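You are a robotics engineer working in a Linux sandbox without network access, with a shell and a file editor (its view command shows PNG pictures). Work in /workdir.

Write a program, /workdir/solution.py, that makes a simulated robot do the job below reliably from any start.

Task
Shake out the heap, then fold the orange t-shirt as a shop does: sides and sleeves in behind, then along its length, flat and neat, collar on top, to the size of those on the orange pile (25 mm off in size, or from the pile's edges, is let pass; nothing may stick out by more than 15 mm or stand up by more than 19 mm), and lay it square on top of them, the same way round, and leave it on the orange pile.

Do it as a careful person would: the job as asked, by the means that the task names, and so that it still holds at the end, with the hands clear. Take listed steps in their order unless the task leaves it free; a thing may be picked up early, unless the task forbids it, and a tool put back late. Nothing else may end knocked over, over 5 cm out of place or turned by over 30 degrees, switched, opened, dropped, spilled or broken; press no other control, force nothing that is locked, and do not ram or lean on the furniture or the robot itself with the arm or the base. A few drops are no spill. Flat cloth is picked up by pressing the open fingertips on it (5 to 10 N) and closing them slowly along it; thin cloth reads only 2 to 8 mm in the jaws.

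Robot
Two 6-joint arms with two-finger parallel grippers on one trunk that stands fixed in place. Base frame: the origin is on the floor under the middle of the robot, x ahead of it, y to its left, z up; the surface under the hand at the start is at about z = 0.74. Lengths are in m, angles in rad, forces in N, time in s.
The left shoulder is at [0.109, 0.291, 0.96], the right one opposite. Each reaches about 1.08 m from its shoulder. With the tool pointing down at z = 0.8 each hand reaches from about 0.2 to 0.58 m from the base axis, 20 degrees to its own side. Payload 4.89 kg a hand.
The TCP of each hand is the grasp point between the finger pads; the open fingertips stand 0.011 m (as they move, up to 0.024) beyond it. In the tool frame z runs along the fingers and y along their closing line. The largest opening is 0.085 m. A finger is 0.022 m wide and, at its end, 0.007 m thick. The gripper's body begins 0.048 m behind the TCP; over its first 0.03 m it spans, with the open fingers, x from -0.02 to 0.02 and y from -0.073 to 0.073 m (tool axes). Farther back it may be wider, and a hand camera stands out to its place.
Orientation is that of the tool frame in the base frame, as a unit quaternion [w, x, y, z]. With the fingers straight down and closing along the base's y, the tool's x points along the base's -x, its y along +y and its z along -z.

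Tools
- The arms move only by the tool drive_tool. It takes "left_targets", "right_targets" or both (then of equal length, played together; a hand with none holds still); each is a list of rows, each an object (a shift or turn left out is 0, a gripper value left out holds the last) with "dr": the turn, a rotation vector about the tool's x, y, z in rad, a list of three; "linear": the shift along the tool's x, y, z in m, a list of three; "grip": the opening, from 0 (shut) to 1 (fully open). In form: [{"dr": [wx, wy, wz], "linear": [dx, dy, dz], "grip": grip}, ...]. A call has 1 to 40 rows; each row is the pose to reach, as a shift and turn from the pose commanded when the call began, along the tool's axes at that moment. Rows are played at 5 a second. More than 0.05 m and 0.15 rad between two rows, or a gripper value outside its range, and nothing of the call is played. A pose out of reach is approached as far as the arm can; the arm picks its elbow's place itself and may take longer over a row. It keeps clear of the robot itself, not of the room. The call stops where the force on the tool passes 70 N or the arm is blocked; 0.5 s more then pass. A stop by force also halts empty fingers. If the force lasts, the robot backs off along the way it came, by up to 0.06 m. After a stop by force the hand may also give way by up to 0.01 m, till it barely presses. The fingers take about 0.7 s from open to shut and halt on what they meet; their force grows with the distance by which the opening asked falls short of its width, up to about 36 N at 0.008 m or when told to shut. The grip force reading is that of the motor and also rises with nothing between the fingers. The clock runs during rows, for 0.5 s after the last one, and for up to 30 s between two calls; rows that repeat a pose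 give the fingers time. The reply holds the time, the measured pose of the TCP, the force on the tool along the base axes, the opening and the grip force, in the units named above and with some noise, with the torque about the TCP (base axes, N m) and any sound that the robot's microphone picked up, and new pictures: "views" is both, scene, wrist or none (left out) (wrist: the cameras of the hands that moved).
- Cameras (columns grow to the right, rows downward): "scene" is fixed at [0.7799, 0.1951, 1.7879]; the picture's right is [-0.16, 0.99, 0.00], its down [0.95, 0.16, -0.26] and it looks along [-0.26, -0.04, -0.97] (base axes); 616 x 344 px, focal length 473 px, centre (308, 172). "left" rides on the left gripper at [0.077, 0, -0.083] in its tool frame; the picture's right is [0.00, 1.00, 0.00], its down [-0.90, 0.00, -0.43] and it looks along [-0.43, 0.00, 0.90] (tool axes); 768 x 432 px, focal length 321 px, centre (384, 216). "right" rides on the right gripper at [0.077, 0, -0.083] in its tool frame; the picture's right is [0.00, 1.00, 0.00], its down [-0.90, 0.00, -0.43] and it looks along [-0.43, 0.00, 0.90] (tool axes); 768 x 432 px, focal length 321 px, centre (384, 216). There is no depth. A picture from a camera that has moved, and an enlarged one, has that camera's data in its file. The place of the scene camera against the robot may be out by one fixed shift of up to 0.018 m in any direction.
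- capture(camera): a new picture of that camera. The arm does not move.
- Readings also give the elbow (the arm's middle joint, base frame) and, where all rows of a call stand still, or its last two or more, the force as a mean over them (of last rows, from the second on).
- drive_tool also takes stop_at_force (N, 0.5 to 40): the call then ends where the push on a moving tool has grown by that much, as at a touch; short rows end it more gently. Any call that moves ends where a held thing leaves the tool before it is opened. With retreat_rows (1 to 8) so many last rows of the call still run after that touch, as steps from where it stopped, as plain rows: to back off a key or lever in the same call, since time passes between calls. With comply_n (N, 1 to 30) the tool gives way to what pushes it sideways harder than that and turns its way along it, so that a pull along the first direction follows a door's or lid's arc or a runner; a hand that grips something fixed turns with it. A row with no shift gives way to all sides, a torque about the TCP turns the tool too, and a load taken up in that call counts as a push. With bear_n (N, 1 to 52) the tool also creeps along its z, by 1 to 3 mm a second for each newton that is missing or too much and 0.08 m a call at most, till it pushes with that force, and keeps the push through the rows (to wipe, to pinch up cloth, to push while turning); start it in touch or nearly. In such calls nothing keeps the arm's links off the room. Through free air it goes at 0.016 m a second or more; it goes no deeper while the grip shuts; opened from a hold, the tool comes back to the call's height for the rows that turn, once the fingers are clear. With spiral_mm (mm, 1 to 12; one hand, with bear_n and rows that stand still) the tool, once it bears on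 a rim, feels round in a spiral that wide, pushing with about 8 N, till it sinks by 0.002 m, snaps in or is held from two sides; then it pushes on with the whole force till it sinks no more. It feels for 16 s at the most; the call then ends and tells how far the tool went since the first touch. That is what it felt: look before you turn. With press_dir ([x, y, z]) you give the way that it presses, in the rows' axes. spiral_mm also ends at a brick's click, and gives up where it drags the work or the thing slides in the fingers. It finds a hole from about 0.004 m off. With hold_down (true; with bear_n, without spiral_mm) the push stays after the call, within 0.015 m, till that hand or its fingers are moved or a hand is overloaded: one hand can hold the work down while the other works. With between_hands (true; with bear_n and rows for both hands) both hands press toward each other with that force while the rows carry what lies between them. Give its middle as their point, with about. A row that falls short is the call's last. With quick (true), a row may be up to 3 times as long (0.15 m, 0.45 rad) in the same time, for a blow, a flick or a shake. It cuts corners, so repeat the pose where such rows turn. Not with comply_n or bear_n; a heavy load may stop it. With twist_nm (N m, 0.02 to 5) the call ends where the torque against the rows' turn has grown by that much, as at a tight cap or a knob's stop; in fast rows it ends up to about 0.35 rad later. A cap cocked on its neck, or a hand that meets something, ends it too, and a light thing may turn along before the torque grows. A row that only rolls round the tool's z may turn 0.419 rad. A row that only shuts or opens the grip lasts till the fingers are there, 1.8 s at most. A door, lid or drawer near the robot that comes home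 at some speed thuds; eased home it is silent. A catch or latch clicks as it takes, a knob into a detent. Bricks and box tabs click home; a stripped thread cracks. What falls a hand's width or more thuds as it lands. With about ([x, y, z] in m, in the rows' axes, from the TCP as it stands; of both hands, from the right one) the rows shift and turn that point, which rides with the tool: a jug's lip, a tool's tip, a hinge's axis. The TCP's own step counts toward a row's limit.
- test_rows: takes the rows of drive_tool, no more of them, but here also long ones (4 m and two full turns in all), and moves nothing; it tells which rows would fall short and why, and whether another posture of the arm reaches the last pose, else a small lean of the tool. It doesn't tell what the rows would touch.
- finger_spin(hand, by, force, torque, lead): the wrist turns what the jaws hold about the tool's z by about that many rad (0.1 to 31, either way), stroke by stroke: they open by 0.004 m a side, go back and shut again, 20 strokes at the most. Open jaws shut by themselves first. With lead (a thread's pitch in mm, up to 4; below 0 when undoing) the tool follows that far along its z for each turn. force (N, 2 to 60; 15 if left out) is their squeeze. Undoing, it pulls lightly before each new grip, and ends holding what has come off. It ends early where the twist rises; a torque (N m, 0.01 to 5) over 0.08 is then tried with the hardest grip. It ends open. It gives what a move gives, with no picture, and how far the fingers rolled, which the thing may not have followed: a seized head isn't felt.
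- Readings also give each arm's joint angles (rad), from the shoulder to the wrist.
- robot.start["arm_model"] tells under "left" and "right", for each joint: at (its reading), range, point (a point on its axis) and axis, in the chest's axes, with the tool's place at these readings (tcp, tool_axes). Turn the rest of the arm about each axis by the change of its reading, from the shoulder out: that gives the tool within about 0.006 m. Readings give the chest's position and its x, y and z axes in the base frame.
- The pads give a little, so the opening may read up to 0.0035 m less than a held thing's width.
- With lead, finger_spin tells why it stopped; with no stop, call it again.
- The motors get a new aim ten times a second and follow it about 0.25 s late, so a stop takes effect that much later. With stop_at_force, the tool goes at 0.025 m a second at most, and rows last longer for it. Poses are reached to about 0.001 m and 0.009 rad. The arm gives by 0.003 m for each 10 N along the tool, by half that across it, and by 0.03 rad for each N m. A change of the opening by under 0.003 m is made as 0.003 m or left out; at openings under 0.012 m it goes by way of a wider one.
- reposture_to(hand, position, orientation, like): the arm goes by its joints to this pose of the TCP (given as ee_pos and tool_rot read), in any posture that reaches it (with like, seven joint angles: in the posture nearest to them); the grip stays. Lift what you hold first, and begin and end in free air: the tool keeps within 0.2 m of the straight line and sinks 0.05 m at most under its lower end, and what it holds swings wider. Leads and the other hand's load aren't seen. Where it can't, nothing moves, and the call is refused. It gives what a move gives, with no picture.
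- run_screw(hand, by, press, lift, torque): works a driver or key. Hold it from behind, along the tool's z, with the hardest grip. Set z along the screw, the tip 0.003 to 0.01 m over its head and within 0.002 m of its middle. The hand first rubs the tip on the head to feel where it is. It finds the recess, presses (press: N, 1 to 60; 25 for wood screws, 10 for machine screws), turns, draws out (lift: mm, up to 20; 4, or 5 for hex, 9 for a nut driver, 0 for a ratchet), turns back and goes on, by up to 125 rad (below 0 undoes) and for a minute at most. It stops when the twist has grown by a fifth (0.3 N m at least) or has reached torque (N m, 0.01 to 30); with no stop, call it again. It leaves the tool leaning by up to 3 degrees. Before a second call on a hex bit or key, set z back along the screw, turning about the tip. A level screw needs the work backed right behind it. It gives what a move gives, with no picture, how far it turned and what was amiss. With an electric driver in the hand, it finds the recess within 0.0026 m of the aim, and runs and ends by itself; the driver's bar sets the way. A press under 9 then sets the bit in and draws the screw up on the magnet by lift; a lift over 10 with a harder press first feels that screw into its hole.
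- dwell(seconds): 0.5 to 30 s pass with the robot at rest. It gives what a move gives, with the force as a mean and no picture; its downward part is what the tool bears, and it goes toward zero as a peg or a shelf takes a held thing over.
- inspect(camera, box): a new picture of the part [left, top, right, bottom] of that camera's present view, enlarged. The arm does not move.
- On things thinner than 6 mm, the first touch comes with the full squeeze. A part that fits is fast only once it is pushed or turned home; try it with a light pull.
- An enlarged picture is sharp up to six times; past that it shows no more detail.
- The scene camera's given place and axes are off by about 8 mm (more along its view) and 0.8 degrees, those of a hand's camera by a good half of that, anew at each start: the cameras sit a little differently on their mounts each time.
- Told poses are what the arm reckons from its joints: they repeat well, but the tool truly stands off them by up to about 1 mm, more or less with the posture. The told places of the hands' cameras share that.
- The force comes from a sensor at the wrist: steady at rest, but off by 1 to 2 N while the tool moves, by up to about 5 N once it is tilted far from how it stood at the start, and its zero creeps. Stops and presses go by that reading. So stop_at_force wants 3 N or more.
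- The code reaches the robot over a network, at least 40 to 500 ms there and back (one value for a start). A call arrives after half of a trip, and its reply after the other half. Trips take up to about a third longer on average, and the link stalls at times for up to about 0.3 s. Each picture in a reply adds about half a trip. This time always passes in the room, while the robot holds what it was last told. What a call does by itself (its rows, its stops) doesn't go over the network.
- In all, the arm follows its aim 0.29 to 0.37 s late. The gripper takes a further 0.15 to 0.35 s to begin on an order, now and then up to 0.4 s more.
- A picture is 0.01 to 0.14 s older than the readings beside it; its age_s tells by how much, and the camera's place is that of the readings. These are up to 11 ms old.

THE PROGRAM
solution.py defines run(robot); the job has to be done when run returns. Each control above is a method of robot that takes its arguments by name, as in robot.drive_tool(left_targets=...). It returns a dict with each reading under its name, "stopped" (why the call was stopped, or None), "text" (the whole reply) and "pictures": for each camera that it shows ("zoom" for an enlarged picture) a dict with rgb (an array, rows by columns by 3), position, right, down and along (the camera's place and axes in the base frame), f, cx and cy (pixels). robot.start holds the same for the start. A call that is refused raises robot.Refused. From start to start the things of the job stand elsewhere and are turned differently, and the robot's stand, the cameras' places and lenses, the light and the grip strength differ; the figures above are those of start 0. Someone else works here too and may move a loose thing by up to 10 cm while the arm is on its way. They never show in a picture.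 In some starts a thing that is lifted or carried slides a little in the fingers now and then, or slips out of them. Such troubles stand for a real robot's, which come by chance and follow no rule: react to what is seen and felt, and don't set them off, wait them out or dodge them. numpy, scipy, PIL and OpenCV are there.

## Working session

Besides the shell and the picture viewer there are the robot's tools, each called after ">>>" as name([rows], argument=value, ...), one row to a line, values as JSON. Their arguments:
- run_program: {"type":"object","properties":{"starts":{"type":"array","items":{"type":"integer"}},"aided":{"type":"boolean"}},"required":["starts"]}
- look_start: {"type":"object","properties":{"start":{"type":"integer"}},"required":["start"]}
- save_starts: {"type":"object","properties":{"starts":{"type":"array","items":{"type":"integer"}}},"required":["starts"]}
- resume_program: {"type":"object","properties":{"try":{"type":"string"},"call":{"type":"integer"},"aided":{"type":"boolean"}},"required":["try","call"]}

Start 0 reads:
t: 0.0
left_ee_pos: [0.5991, 0.4814, 1.1098]
left_tool_rot: [-0.001, 0.0, 1.0, 0.0]
left_ft_force: [0.0, 0.0, 0.0]
left_ft_torque: [0.0, 0.0, 0.0]
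left_finger_gap: 0.0853
left_finger_force: 0.1
left_joint angles: [-0.363, 0.082, 0.0, 1.569, 1.649, 1.571, -0.363]
left_elbow: [0.0949, 0.426, 1.384]
right_ee_pos: [0.5558, -0.0726, 1.0413]
right_tool_rot: [0.0, 0.0, 1.0, 0.0]
right_ft_force: [0.0, 0.0, 0.0]
right_ft_torque: [0.0, 0.0, 0.0]
right_finger_gap: 0.0853
right_finger_force: 0.0
right_joint angles: [0.387, 0.257, 0.0, 1.539, 1.798, 1.571, 0.387]
right_elbow: [0.158, -0.3729, 1.3711]
chest position: [-0.0, -0.0, 0.96]
chest axes: [[1.0, 0.0, 0.0], [0.0, 1.0, 0.0], [0.0, 0.0, 1.0]]
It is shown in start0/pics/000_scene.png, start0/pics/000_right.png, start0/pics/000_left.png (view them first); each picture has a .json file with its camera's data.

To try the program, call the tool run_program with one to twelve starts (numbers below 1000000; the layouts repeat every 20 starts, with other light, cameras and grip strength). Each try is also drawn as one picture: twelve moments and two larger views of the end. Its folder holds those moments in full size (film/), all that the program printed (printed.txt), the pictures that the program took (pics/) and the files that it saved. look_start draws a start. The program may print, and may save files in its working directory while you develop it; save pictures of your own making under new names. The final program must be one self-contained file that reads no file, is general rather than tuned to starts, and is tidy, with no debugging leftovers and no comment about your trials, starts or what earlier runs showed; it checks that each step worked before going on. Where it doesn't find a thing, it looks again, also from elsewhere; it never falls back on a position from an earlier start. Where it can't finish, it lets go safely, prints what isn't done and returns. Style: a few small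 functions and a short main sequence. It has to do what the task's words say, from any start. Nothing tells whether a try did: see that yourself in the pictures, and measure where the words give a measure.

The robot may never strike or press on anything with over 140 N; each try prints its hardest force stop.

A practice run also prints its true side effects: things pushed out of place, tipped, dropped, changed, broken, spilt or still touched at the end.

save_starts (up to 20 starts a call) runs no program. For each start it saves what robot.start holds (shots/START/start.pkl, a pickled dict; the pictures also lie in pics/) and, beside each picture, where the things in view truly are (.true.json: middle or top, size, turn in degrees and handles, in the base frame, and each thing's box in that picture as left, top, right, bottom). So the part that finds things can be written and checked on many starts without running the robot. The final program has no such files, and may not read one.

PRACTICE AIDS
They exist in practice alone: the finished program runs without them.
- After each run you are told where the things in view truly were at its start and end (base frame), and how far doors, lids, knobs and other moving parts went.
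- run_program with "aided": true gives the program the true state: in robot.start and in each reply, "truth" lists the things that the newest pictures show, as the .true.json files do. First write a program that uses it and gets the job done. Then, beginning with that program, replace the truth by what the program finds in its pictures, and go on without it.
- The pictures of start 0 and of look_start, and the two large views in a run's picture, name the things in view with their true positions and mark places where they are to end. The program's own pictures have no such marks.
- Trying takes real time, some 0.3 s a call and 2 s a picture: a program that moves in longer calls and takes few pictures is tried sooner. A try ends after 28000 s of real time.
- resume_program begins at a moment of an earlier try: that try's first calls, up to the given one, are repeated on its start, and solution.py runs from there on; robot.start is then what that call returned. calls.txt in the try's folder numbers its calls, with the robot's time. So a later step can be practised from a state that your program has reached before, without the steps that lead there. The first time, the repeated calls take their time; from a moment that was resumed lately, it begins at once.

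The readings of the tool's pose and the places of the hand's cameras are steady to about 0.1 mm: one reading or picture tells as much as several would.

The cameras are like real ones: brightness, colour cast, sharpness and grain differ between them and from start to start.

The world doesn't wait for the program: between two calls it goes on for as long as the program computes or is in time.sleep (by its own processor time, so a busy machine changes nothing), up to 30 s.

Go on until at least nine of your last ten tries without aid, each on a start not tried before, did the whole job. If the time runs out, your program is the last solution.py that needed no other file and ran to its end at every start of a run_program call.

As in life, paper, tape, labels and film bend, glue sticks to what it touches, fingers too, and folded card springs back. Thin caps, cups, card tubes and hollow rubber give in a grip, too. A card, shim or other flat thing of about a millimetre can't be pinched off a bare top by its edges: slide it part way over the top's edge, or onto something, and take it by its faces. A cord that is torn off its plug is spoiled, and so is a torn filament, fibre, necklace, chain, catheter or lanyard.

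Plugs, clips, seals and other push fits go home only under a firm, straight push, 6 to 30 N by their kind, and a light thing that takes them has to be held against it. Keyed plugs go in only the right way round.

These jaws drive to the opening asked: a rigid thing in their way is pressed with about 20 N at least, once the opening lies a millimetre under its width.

```bash
cd /workdir; ls -laR . | head -60; cat start0/pics/*.json; nproc; free -g; python3 -c "import numpy, scipy, cv2; print(numpy.__version__, scipy.__version__, cv2.__version__)"
```

```text
.:
total 16
drwxr-xr-x  4 agent agent 4096 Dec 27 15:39 .
drwxr-xr-x 22 root  root  4096 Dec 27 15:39 ..
drwxr-xr-x  2 agent agent 4096 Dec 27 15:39 pics
drwxr-xr-x  3 agent agent 4096 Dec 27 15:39 start0

./pics:
total 8
drwxr-xr-x 2 agent agent 4096 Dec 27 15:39 .
drwxr-xr-x 4 agent agent 4096 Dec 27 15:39 ..

./start0:
total 12
drwxr-xr-x 3 agent agent 4096 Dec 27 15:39 .
drwxr-xr-x 4 agent agent 4096 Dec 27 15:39 ..
drwxr-xr-x 2 agent agent 4096 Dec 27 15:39 pics

./start0/pics:
total 1084
drwxr-xr-x 2 agent agent   4096 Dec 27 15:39 .
drwxr-xr-x 3 agent agent   4096 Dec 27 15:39 ..
-rw-r--r-- 1 agent agent    197 Jan  1  1970 000_left.json
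-rw-r--r-- 1 agent agent 388676 Jan  1  1970 000_left.png
-rw-r--r-- 1 agent agent    193 Jan  1  1970 000_right.json
-rw-r--r-- 1 agent agent 389547 Jan  1  1970 000_right.png
-rw-r--r-- 1 agent agent    197 Jan  1  1970 000_scene.json
-rw-r--r-- 1 agent agent 303437 Jan  1  1970 000_scene.png
{"position": [0.5241, 0.4813, 1.1927], "right": [-0.0003, 1.0, -0.0004], "down": [0.9031, 0.0004, 0.4294], "along": [0.4294, -0.0003, -0.9031], "f": 320.8, "cx": 384.0, "cy": 216.0, "age_s": 0.044}{"position": [0.4791, -0.074, 1.1242], "right": [-0.0009, 1.0, -0.0004], "down": [0.902, 0.001, 0.4318], "along": [0.4318, 0.0001, -0.902], "f": 320.8, "cx": 384.0, "cy": 216.0, "age_s": 0.049}{"position": [0.7799, 0.1951, 1.7879], "right": [-0.163, 0.9866, 0.0], "down": [0.9525, 0.1573, -0.2607], "along": [-0.2572, -0.0425, -0.9654], "f": 472.6, "cx": 308.0, "cy": 172.0, "age_s": 0.028}2
               total        used        free      shared  buff/cache   available
Mem:               3           0           3           0           0           3
Swap:              0           0           0
2.3.5 1.16.1 4.12.0
```

View /workdir/start0/pics/000_scene.png

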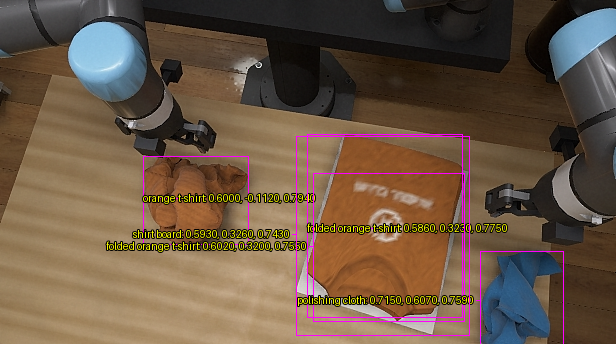

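View /workdir/start0/pics/000_right.png

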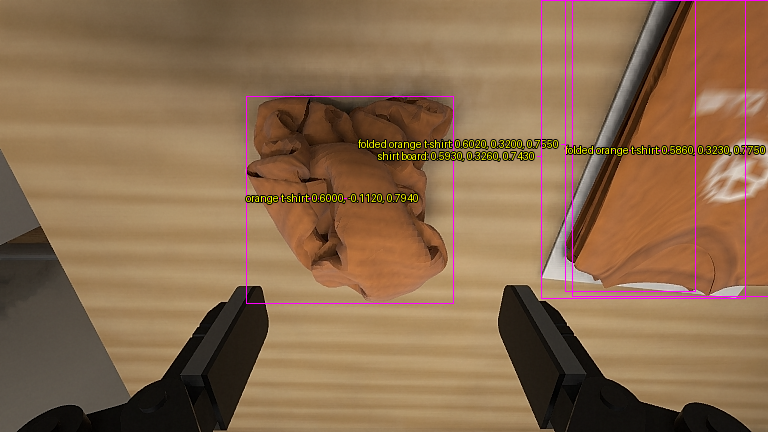

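View /workdir/start0/pics/000_left.png

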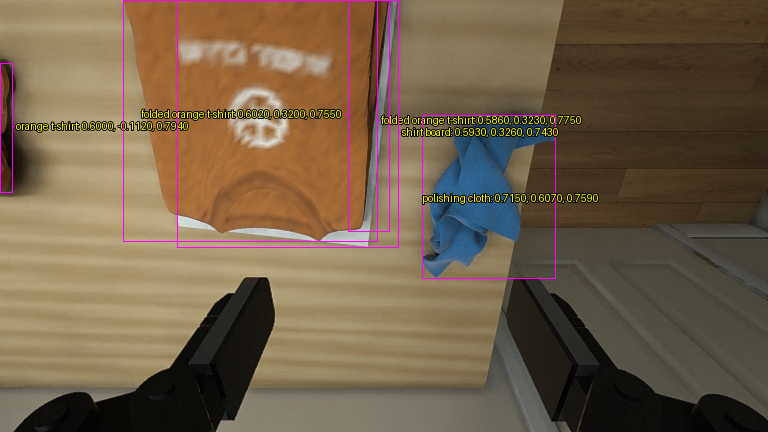

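>>> save_starts(starts=[0,1,2,3,4,5,6,7,8,9,10,11,12,13,14,15,16,17,18,19])

```text
shots/0: start.pkl, pics/000_scene.true.json, pics/000_right.true.json, pics/000_left.true.json
shots/1: start.pkl, pics/000_scene.true.json, pics/000_right.true.json, pics/000_left.true.json
shots/2: start.pkl, pics/000_scene.true.json, pics/000_right.true.json, pics/000_left.true.json
shots/3: start.pkl, pics/000_scene.true.json, pics/000_right.true.json, pics/000_left.true.json
shots/4: start.pkl, pics/000_scene.true.json, pics/000_right.true.json, pics/000_left.true.json
shots/5: start.pkl, pics/000_scene.true.json, pics/000_right.true.json, pics/000_left.true.json
shots/6: start.pkl, pics/000_scene.true.json, pics/000_right.true.json, pics/000_left.true.json
shots/7: start.pkl, pics/000_scene.true.json, pics/000_right.true.json, pics/000_left.true.json
shots/8: start.pkl, pics/000_scene.true.json, pics/000_right.true.json, pics/000_left.true.json
shots/9: start.pkl, pics/000_scene.true.json, pics/000_right.true.json, pics/000_left.true.json
shots/10: start.pkl, pics/000_scene.true.json, pics/000_right.true.json, pics/000_left.true.json
shots/11: start.pkl, pics/000_scene.true.json, pics/000_right.true.json, pics/000_left.true.json
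shots/12: start.pkl, pics/000_scene.true.json, pics/000_right.true.json, pics/000_left.true.json
shots/13: start.pkl, pics/000_scene.true.json, pics/000_right.true.json, pics/000_left.true.json
shots/14: start.pkl, pics/000_scene.true.json, pics/000_right.true.json, pics/000_left.true.json
shots/15: start.pkl, pics/000_scene.true.json, pics/000_right.true.json, pics/000_left.true.json
shots/16: start.pkl, pics/000_scene.true.json, pics/000_right.true.json, pics/000_left.true.json
shots/17: start.pkl, pics/000_scene.true.json, pics/000_right.true.json, pics/000_left.true.json
shots/18: start.pkl, pics/000_scene.true.json, pics/000_right.true.json, pics/000_left.true.json
shots/19: start.pkl, pics/000_scene.true.json, pics/000_right.true.json, pics/000_left.true.json
```

```bash
cd /workdir; ls -R shots | head -40; cat shots/0/pics/*.true.json
```

```text
shots:
0
1
10
11
12
13
14
15
16
17
18
19
2
3
4
5
6
7
8
9

shots/0:
pics
start.pkl

shots/0/pics:
000_left.json
000_left.png
000_left.true.json
000_right.json
000_right.png
000_right.true.json
000_scene.json
000_scene.png
000_scene.true.json

shots/1:
pics
start.pkl
{"time_s": 0.0, "things": [{"name": "orange pile", "top": [0.593, 0.326, 0.79], "size": [0.32, 0.4], "yaw": -97.0}, {"name": "orange t-shirt", "centre": [0.6, -0.112, 0.794], "corners": [[0.518, -0.201, 0.769], [0.612, -0.221, 0.754], [0.685, -0.035, 0.853], [0.524, 0.002, 0.762]], "top_z": 0.906, "own_corners": [[0.518, -0.073, 0.742], [0.543, -0.09, 0.742], [0.512, -0.16, 0.766], [0.523, -0.153, 0.741]], "lies_open": 0.1, "neck": [0.63, -0.121, 0.827], "box": [0, 63, 12, 192]}, {"name": "folded orange t-shirt", "centre": [0.586, 0.323, 0.775], "size": [0.286, 0.372, 0.02], "yaw": -96.0, "tilt": 0, "foot_top_z": [0.766, 0.785], "box": [123, 0, 377, 241]}, {"name":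 "folded orange t-shirt", "centre": [0.602, 0.32, 0.755], "size": [0.286, 0.372, 0.02], "yaw": -98.0, "tilt": 0, "foot_top_z": [0.742, 0.768], "box": [348, 0, 389, 231]}, {"name": "polishing cloth", "centre": [0.715, 0.607, 0.759], "corners": [[0.61, 0.571, 0.751], [0.829, 0.543, 0.744], [0.86, 0.567, 0.741], [0.621, 0.708, 0.758]], "top_z": 0.801, "own_corners": [[0.86, 0.567, 0.741], [0.738, 0.556, 0.741], [0.621, 0.708, 0.758], [0.714, 0.569, 0.782]], "lies_open": 0.23, "box": [422, 115, 555, 278]}, {"name": "shirt board", "centre": [0.593, 0.326, 0.743], "size": [0.3, 0.37, 0.006], "yaw": -97.0, "tilt": 0, "foot_top_z": [0.74, 0.746], "box": [177, 0, 398, 247]}]}{"time_s": 0.0, "things": [{"name": "orange pile", "top": [0.593, 0.326, 0.79], "size": [0.32, 0.4], "yaw": -97.0}, {"name": "orange t-shirt", "centre": [0.6, -0.112, 0.794], "corners": [[0.518, -0.201, 0.769], [0.612, -0.221, 0.754], [0.685, -0.035, 0.853], [0.524, 0.002, 0.762]], "top_z": 0.906, "own_corners": [[0.518, -0.073, 0.742], [0.543, -0.09, 0.742], [0.512, -0.16, 0.766], [0.523, -0.153, 0.741]], "lies_open": 0.1, "neck": [0.63, -0.121, 0.827], "box": [246, 96, 453, 303]}, {"name": "folded orange t-shirt", "centre": [0.586, 0.323, 0.775], "size": [0.286, 0.372, 0.02], "yaw": -96.0, "tilt": 0, "foot_top_z": [0.766, 0.785], "box": [572, 0, 768, 296]}, {"name": "folded orange t-shirt", "centre": [0.602, 0.32, 0.755], "size": [0.286, 0.372, 0.02], "yaw": -98.0, "tilt": 0, "foot_top_z": [0.742, 0.768], "box": [565, 0, 695, 291]}, {"name": "polishing cloth", "centre": [0.715, 0.607, 0.759], "corners": [[0.61, 0.571, 0.751], [0.829, 0.543, 0.744], [0.86, 0.567, 0.741], [0.621, 0.708, 0.758]], "top_z": 0.801, "own_corners": [[0.86, 0.567, 0.741], [0.738, 0.556, 0.741], [0.621, 0.708, 0.758], [0.714, 0.569,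 0.782]], "lies_open": 0.23}, {"name": "shirt board", "centre": [0.593, 0.326, 0.743], "size": [0.3, 0.37, 0.006], "yaw": -97.0, "tilt": 0, "foot_top_z": [0.74, 0.746], "box": [541, 0, 745, 298]}]}{"time_s": 0.0, "things": [{"name": "orange pile", "top": [0.593, 0.326, 0.79], "size": [0.32, 0.4], "yaw": -97.0}, {"name": "orange t-shirt", "centre": [0.6, -0.112, 0.794], "corners": [[0.518, -0.201, 0.769], [0.612, -0.221, 0.754], [0.685, -0.035, 0.853], [0.524, 0.002, 0.762]], "top_z": 0.906, "own_corners": [[0.518, -0.073, 0.742], [0.543, -0.09, 0.742], [0.512, -0.16, 0.766], [0.523, -0.153, 0.741]], "lies_open": 0.1, "neck": [0.63, -0.121, 0.827], "box": [143, 156, 248, 244]}, {"name": "folded orange t-shirt", "centre": [0.586, 0.323, 0.775], "size": [0.286, 0.372, 0.02], "yaw": -96.0, "tilt": 0, "foot_top_z": [0.766, 0.785], "box": [307, 134, 462, 317]}, {"name": "folded orange t-shirt", "centre": [0.602, 0.32, 0.755], "size": [0.286, 0.372, 0.02], "yaw": -98.0, "tilt": 0, "foot_top_z": [0.742, 0.768], "box": [313, 173, 464, 321]}, {"name": "polishing cloth", "centre": [0.715, 0.607, 0.759], "corners": [[0.61, 0.571, 0.751], [0.829, 0.543, 0.744], [0.86, 0.567, 0.741], [0.621, 0.708, 0.758]], "top_z": 0.801, "own_corners": [[0.86, 0.567, 0.741], [0.738, 0.556, 0.741], [0.621, 0.708, 0.758], [0.714, 0.569, 0.782]], "lies_open": 0.23, "box": [480, 251, 563, 344]}, {"name": "shirt board", "centre": [0.593, 0.326, 0.743], "size": [0.3, 0.37, 0.006], "yaw": -97.0, "tilt": 0, "foot_top_z": [0.74, 0.746], "box": [296, 136, 469, 335]}]}
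```

```bash
cd /workdir; cat > montage.py <<'E'
import sys, cv2, numpy as np
def montage(files, cols, out, scale=1.0, labels=None):
    ims=[]
    for i,f in enumerate(files):
        im=cv2.imread(f) if isinstance(f,str) else f.copy()
        if scale!=1: im=cv2.resize(im,None,fx=scale,fy=scale,interpolation=cv2.INTER_AREA if scale<1 else cv2.INTER_CUBIC)
        cv2.putText(im,str(labels[i] if labels else i),(4,16),0,0.5,(0,255,255),1)
        ims.append(im)
    h=max(i.shape[0] for i in ims); w=max(i.shape[1] for i in ims)
    rows=(len(ims)+cols-1)//cols
    M=np.zeros((rows*h,cols*w,3),np.uint8)
    for k,im in enumerate(ims):
        M[k//cols*h:k//cols*h+im.shape[0],k%cols*w:k%cols*w+im.shape[1]]=im
    cv2.imwrite(out,M)
E
mkdir -p v; python3 -c "
from montage import *
montage([f'shots/{i}/pics/000_scene.png' for i in range(0,10)],3,'v/a.png',labels=list(range(10)))
montage([f'shots/{i}/pics/000_scene.png' for i in range(10,20)],3,'v/b.png',labels=list(range(10,20)))
"
python3 - <<'E'
import json,pickle
for i in range(20):
    d={}
    for c in ['scene','left','right']:
        for t in json.load(open(f'shots/{i}/pics/000_{c}.true.json'))['things']:
            d.setdefault((t['name'],str(t.get('centre',t.get('top')))),t)
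    s=pickle.load(open(f'shots/{i}/start.pkl','rb'))
    print('--',i,s['left_ee_pos'],s['right_ee_pos'],s['pictures']['scene']['position'],s['chest position'] if 'chest position' in s else '')
    for t in d.values():
        print('   ',t['name'],t.get('centre',t.get('top')),t.get('size',''),t.get('yaw',''),t.get('top_z',''))
print(s.keys()); print(s['arm_model']); print(s['text'])
E
```

```text
-- 0 [0.5991, 0.4814, 1.1098] [0.5558, -0.0726, 1.0413] [0.7799 0.1951 1.7879] [-0.0, -0.0, 0.96]
    orange pile [0.593, 0.326, 0.79] [0.32, 0.4] -97.0 
    orange t-shirt [0.6, -0.112, 0.794]   0.906
    folded orange t-shirt [0.586, 0.323, 0.775] [0.286, 0.372, 0.02] -96.0 
    folded orange t-shirt [0.602, 0.32, 0.755] [0.286, 0.372, 0.02] -98.0 
    polishing cloth [0.715, 0.607, 0.759]   0.801
    shirt board [0.593, 0.326, 0.743] [0.3, 0.37, 0.006] -97.0 
-- 1 [0.6086, 0.3941, 1.1088] [0.5407, -0.1474, 1.0689] [0.3584 0.1006 1.7763] [-0.0001, -0.0, 0.9599]
    orange pile [0.585, 0.332, 0.79] [0.32, 0.4] -87.0 
    orange t-shirt [0.616, -0.108, 0.794]   0.906
    folded orange t-shirt [0.579, 0.327, 0.775] [0.286, 0.372, 0.02] -86.0 
    folded orange t-shirt [0.594, 0.336, 0.755] [0.286, 0.372, 0.02] -89.0 
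    shirt board [0.585, 0.332, 0.743] [0.3, 0.37, 0.006] -87.0 
    polishing cloth [0.715, 0.607, 0.759]   0.801
-- 2 [0.5869, 0.3881, 1.109] [0.6297, -0.1641, 1.0664] [0.5122 0.0623 1.8017] [-0.0002, 0.0001, 0.96]
    orange pile [0.589, 0.296, 0.79] [0.32, 0.4] -82.0 
    orange t-shirt [0.616, -0.108, 0.794]   0.906
    folded orange t-shirt [0.583, 0.291, 0.775] [0.286, 0.372, 0.02] -80.0 
    folded orange t-shirt [0.597, 0.306, 0.755] [0.286, 0.372, 0.02] -83.0 
    shirt board [0.589, 0.296, 0.743] [0.3, 0.37, 0.006] -82.0 
    polishing cloth [0.715, 0.607, 0.759]   0.801
-- 3 [0.7034, 0.3986, 1.0242] [0.6499, -0.2591, 1.0357] [0.3989 0.1448 1.7957] [0.0001, -0.0001, 0.96]
    orange pile [0.578, 0.222, 0.79] [0.32, 0.4] -83.0 
    orange t-shirt [0.6, -0.112, 0.794]   0.906
    folded orange t-shirt [0.572, 0.217, 0.775] [0.286, 0.372, 0.02] -81.0 
    polishing cloth [0.715, 0.607, 0.759]   0.801
    folded orange t-shirt [0.586, 0.232, 0.755] [0.286, 0.372, 0.02] -84.0 
    shirt board [0.578, 0.222, 0.743] [0.3, 0.37, 0.006] -83.0 
-- 4 [0.6395, 0.3467, 1.1035] [0.5476, -0.1189, 1.0914] [0.8961 0.1895 1.7311] [0.0, -0.0001, 0.96]
    orange pile [0.579, 0.306, 0.79] [0.32, 0.4] -80.0 
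    orange t-shirt [0.6, -0.087, 0.784]   0.884
    folded orange t-shirt [0.573, 0.301, 0.775] [0.286, 0.372, 0.02] -79.0 
    folded orange t-shirt [0.586, 0.315, 0.755] [0.286, 0.372, 0.02] -81.0 
    shirt board [0.579, 0.306, 0.743] [0.3, 0.37, 0.006] -80.0 
    polishing cloth [0.715, 0.607, 0.759]   0.801
-- 5 [0.5559, 0.3627, 1.0554] [0.5428, -0.1395, 1.1212] [0.8281 0.12   1.7562] [-0.0001, 0.0002, 0.9601]
    orange pile [0.599, 0.312, 0.79] [0.32, 0.4] -87.0 
    orange t-shirt [0.6, -0.112, 0.794]   0.906
    folded orange t-shirt [0.592, 0.307, 0.775] [0.286, 0.372, 0.02] -85.0 
    folded orange t-shirt [0.607, 0.317, 0.755] [0.286, 0.372, 0.02] -88.0 
    shirt board [0.599, 0.312, 0.743] [0.3, 0.37, 0.006] -87.0 
    polishing cloth [0.715, 0.607, 0.759]   0.801
-- 6 [0.4809, 0.3594, 1.0412] [0.5519, -0.0987, 1.1262] [0.6608 0.2621 1.8202] [-0.0, 0.0, 0.9599]
    orange pile [0.599, 0.342, 0.79] [0.32, 0.4] -100.0 
    orange t-shirt [0.6, -0.112, 0.794]   0.906
    folded orange t-shirt [0.592, 0.339, 0.775] [0.286, 0.372, 0.02] -99.0 
    folded orange t-shirt [0.608, 0.34, 0.755] [0.286, 0.372, 0.02] -102.0 
    shirt board [0.599, 0.342, 0.743] [0.3, 0.37, 0.006] -100.0 
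    polishing cloth [0.715, 0.607, 0.759]   0.801
-- 7 [0.5502, 0.3879, 1.1301] [0.5546, -0.0787, 1.0991] [1.0036 0.1868 2.0944] [-0.0, 0.0002, 0.9599]
    orange pile [0.583, 0.347, 0.79] [0.32, 0.4] -84.0 
    orange t-shirt [0.616, -0.132, 0.784]   0.884
    folded orange t-shirt [0.577, 0.342, 0.775] [0.286, 0.372, 0.02] -83.0 
    folded orange t-shirt [0.592, 0.355, 0.755] [0.286, 0.372, 0.02] -85.0 
    shirt board [0.583, 0.347, 0.743] [0.3, 0.37, 0.006] -84.0 
-- 8 [0.651, 0.4145, 1.0465] [0.6064, -0.2237, 1.1037] [0.6002 0.2265 1.8094] [-0.0, 0.0001, 0.9601]
    orange pile [0.579, 0.269, 0.79] [0.32, 0.4] -83.0 
    orange t-shirt [0.6, -0.112, 0.794]   0.906
    folded orange t-shirt [0.574, 0.265, 0.775] [0.286, 0.372, 0.02] -82.0 
    folded orange t-shirt [0.588, 0.279, 0.755] [0.286, 0.372, 0.02] -85.0 
    shirt board [0.579, 0.269, 0.743] [0.3, 0.37, 0.006] -83.0 
    polishing cloth [0.715, 0.607, 0.759]   0.801
-- 9 [0.519, 0.2872, 1.0216] [0.5314, -0.1793, 1.068] [0.285  0.104  1.7474] [-0.0, -0.0001, 0.9599]
    orange pile [0.593, 0.215, 0.79] [0.32, 0.4] -72.0 
    orange t-shirt [0.6, -0.087, 0.784]   0.884
    folded orange t-shirt [0.588, 0.209, 0.775] [0.286, 0.372, 0.02] -71.0 
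    folded orange t-shirt [0.599, 0.215, 0.755] [0.286, 0.372, 0.02] -74.0 
    shirt board [0.593, 0.215, 0.743] [0.3, 0.37, 0.006] -72.0 
-- 10 [0.5093, 0.2332, 1.1152] [0.5264, -0.1921, 1.045] [0.7176 0.0785 1.809 ] [-0.0001, 0.0001, 0.96]
    orange pile [0.594, 0.255, 0.79] [0.32, 0.4] -73.0 
    orange t-shirt [0.616, -0.108, 0.794]   0.906
    folded orange t-shirt [0.589, 0.249, 0.775] [0.286, 0.372, 0.02] -72.0 
    folded orange t-shirt [0.6, 0.257, 0.755] [0.286, 0.372, 0.02] -75.0 
    shirt board [0.594, 0.255, 0.743] [0.3, 0.37, 0.006] -73.0 
-- 11 [0.4769, 0.3726, 1.0232] [0.5396, -0.1511, 1.0282] [0.2045 0.1529 1.7361] [0.0001, 0.0, 0.9602]
    orange pile [0.558, 0.331, 0.79] [0.32, 0.4] -89.0 
    orange t-shirt [0.616, -0.133, 0.784]   0.884
    folded orange t-shirt [0.551, 0.327, 0.775] [0.286, 0.372, 0.02] -87.0 
    folded orange t-shirt [0.567, 0.334, 0.755] [0.286, 0.372, 0.02] -90.0 
    shirt board [0.558, 0.331, 0.743] [0.3, 0.37, 0.006] -89.0 
    polishing cloth [0.715, 0.607, 0.759]   0.801
-- 12 [0.5697, 0.3974, 1.0717] [0.5501, -0.1085, 1.0755] [0.3073 0.0889 1.741 ] [-0.0, 0.0001, 0.96]
    orange pile [0.597, 0.257, 0.79] [0.32, 0.4] -100.0 
    orange t-shirt [0.616, -0.108, 0.794]   0.906
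    folded orange t-shirt [0.59, 0.255, 0.775] [0.286, 0.372, 0.02] -99.0 
    folded orange t-shirt [0.606, 0.255, 0.755] [0.286, 0.372, 0.02] -101.0 
    shirt board [0.597, 0.257, 0.743] [0.3, 0.37, 0.006] -100.0 
    polishing cloth [0.715, 0.607, 0.759]   0.801
-- 13 [0.6117, 0.4736, 1.084] [0.5991, -0.1681, 1.1198] [ 0.3387 -0.0874  1.731 ] [0.0001, 0.0002, 0.9599]
    orange pile [0.594, 0.293, 0.79] [0.32, 0.4] -97.0 
    orange t-shirt [0.6, -0.087, 0.784]   0.884
    folded orange t-shirt [0.588, 0.289, 0.775] [0.286, 0.372, 0.02] -96.0 
    polishing cloth [0.715, 0.607, 0.759]   0.801
    folded orange t-shirt [0.604, 0.287, 0.755] [0.286, 0.372, 0.02] -99.0 
    shirt board [0.594, 0.293, 0.743] [0.3, 0.37, 0.006] -97.0 
-- 14 [0.6063, 0.4047, 1.1074] [0.5473, -0.1207, 1.0629] [0.3075 0.1451 1.7769] [-0.0001, -0.0, 0.9599]
    orange pile [0.597, 0.312, 0.79] [0.32, 0.4] -105.0 
    orange t-shirt [0.6, -0.112, 0.794]   0.906
    folded orange t-shirt [0.589, 0.31, 0.775] [0.286, 0.372, 0.02] -104.0 
    folded orange t-shirt [0.604, 0.315, 0.755] [0.286, 0.372, 0.02] -106.0 
    shirt board [0.597, 0.312, 0.743] [0.3, 0.37, 0.006] -105.0 
    polishing cloth [0.715, 0.607, 0.759]   0.801
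-- 15 [0.5132, 0.2254, 1.0944] [0.599, -0.1986, 1.0864] [0.2834 0.0978 1.7332] [0.0001, 0.0001, 0.9598]
    orange pile [0.577, 0.22, 0.79] [0.32, 0.4] -95.0 
    orange t-shirt [0.616, -0.133, 0.784]   0.884
    folded orange t-shirt [0.57, 0.217, 0.775] [0.286, 0.372, 0.02] -94.0 
    folded orange t-shirt [0.587, 0.215, 0.755] [0.286, 0.372, 0.02] -96.0 
    shirt board [0.577, 0.22, 0.743] [0.3, 0.37, 0.006] -95.0 
-- 16 [0.5852, 0.3445, 1.0956] [0.5417, -0.1436, 1.0909] [0.4397 0.1647 1.8178] [0.0, 0.0, 0.96]
    orange pile [0.572, 0.356, 0.79] [0.32, 0.4] -94.0 
    orange t-shirt [0.616, -0.133, 0.784]   0.884
    folded orange t-shirt [0.565, 0.352, 0.775] [0.286, 0.372, 0.02] -93.0 
    folded orange t-shirt [0.582, 0.351, 0.755] [0.286, 0.372, 0.02] -96.0 
    shirt board [0.572, 0.356, 0.743] [0.3, 0.37, 0.006] -94.0 
    polishing cloth [0.715, 0.607, 0.759]   0.801
-- 17 [0.5988, 0.3651, 1.056] [0.5997, -0.1487, 1.0653] [0.9667 0.1308 2.0401] [0.0001, -0.0001, 0.96]
    orange pile [0.567, 0.266, 0.79] [0.32, 0.4] -90.0 
    orange t-shirt [0.616, -0.133, 0.784]   0.884
    folded orange t-shirt [0.561, 0.262, 0.775] [0.286, 0.372, 0.02] -89.0 
    folded orange t-shirt [0.578, 0.267, 0.755] [0.286, 0.372, 0.02] -92.0 
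    shirt board [0.567, 0.266, 0.743] [0.3, 0.37, 0.006] -90.0 
    polishing cloth [0.715, 0.607, 0.759]   0.801
-- 18 [0.5459, 0.3541, 1.1132] [0.6445, -0.1704, 1.0408] [0.302  0.0967 1.7632] [0.0001, -0.0001, 0.96]
    orange pile [0.594, 0.278, 0.79] [0.32, 0.4] -101.0 
    orange t-shirt [0.616, -0.108, 0.794]   0.906
    folded orange t-shirt [0.587, 0.275, 0.775] [0.286, 0.372, 0.02] -100.0 
    folded orange t-shirt [0.603, 0.277, 0.755] [0.286, 0.372, 0.02] -103.0 
    shirt board [0.594, 0.278, 0.743] [0.3, 0.37, 0.006] -101.0 
-- 19 [0.5366, 0.3181, 1.1107] [0.5375, -0.1576, 1.0701] [ 0.8615 -0.0417  2.0989] [-0.0001, 0.0, 0.9601]
    orange pile [0.592, 0.208, 0.79] [0.32, 0.4] -72.0 
    orange t-shirt [0.616, -0.108, 0.794]   0.906
    folded orange t-shirt [0.587, 0.203, 0.775] [0.286, 0.372, 0.02] -71.0 
    folded orange t-shirt [0.597, 0.209, 0.755] [0.286, 0.372, 0.02] -74.0 
    shirt board [0.592, 0.208, 0.743] [0.3, 0.37, 0.006] -72.0 
dict_keys(['stopped', 'text', 't', 'left_ee_pos', 'left_tool_rot', 'left_ft_force', 'left_ft_torque', 'left_finger_gap', 'left_finger_force', 'left_joint angles', 'left_elbow', 'right_ee_pos', 'right_tool_rot', 'right_ft_force', 'right_ft_torque', 'right_finger_gap', 'right_finger_force', 'right_joint angles', 'right_elbow', 'chest position', 'chest axes', 'pictures', 'arm_model'])
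{'left': {'at': [-0.06789, -0.05201, 0.0, 1.70379, 1.65178, 1.57062, -0.06789], 'range': [[-2.96706, 2.96706], [-1.65806, 1.95477], [0.0, 0.0], [0.03491, 2.86234], [-1.15192, 4.76475], [-2.96706, 2.96706], [-3.05433, 3.05433]], 'point': [[0.06, 0.42, 0.0], [0.0694, 0.2823, 0.0], [0.0694, 0.2823, 0.0], [0.0384, 0.4115, 0.4244], [0.4282, 0.438, 0.3927], [0.4369, 0.3113, 0.3927], [0.5366, 0.3181, 0.2928]], 'axis': [[0.0, 0.0, -1.0], [-0.0679, 0.9977, 0.0], [0.0, 0.0, 0.0], [-0.0679, 0.9977, 0.0], [0.0679, -0.9977, 0.0], [0.9977, 0.0679, 0.0], [0.0, 0.0002, 1.0]], 'slides': [False, False, False, False, False, False, False], 'tcp': [0.5366, 0.3181, 0.1507], 'tool_axes': [[-1.0, -0.0001, 0.0], [-0.0001, 1.0, -0.0002], [0.0, -0.0002, -1.0]]}, 'right': {'at': [0.25395, 0.10071, 0.0, 1.65108, 1.75196, 1.57062, 0.25342], 'range': [[-2.96706, 2.96706], [-1.65806, 1.95477], [0.0, 0.0], [0.03491, 2.86234], [-1.15192, 4.76475], [-2.96706, 2.96706], [-3.05433, 3.05433]], 'point': [[0.06, -0.42, 0.0], [0.0253, -0.2864, 0.0], [0.0253, -0.2864, 0.0], [0.0996, -0.4025, 0.4228], [0.4728, -0.3057, 0.3523], [0.4409, -0.1827, 0.3523], [0.5377, -0.1576, 0.2523]], 'axis': [[0.0, 0.0, 1.0], [-0.2511, 0.9679, 0.0], [0.0, 0.0, 0.0], [-0.2511, 0.9679, 0.0], [0.2511, -0.9679, 0.0], [-0.9679, -0.2511, -0.0001], [0.0, 0.0002, -1.0]], 'slides': [False, False, False, False, False, False, False], 'tcp': [0.5377, -0.1576, 0.1102], 'tool_axes': [[-1.0, -0.0004, 0.0], [-0.0004, 1.0, 0.0002], [0.0, 0.0002, -1.0]]}}
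t: 0.0
left_ee_pos: [0.5366, 0.3181, 1.1107]
left_tool_rot: [0.0, 0.0, 1.0, 0.0]
left_ft_force: [0.0, 0.0, 0.0]
left_ft_torque: [0.0, 0.0, 0.0]
left_finger_gap: 0.0853
left_finger_force: 0.0
left_joint angles: [-0.068, -0.052, 0.0, 1.703, 1.651, 1.571, -0.068]
left_elbow: [0.0379, 0.4122, 1.3841]
right_ee_pos: [0.5375, -0.1576, 1.0701]
right_tool_rot: [0.0, 0.0, 1.0, 0.0]
right_ft_force: [0.0, 0.0, 0.0]
right_ft_torque: [0.0, 0.0, 0.0]
right_finger_gap: 0.0853
right_finger_force: 0.1
right_joint angles: [0.253, 0.101, 0.0, 1.651, 1.752, 1.571, 0.253]
right_elbow: [0.1, -0.4021, 1.383]
chest position: [-0.0001, 0.0, 0.9601]
chest axes: [[1.0, 0.0, 0.0], [0.0, 1.0, 0.0], [0.0, 0.0, 1.0]]
```

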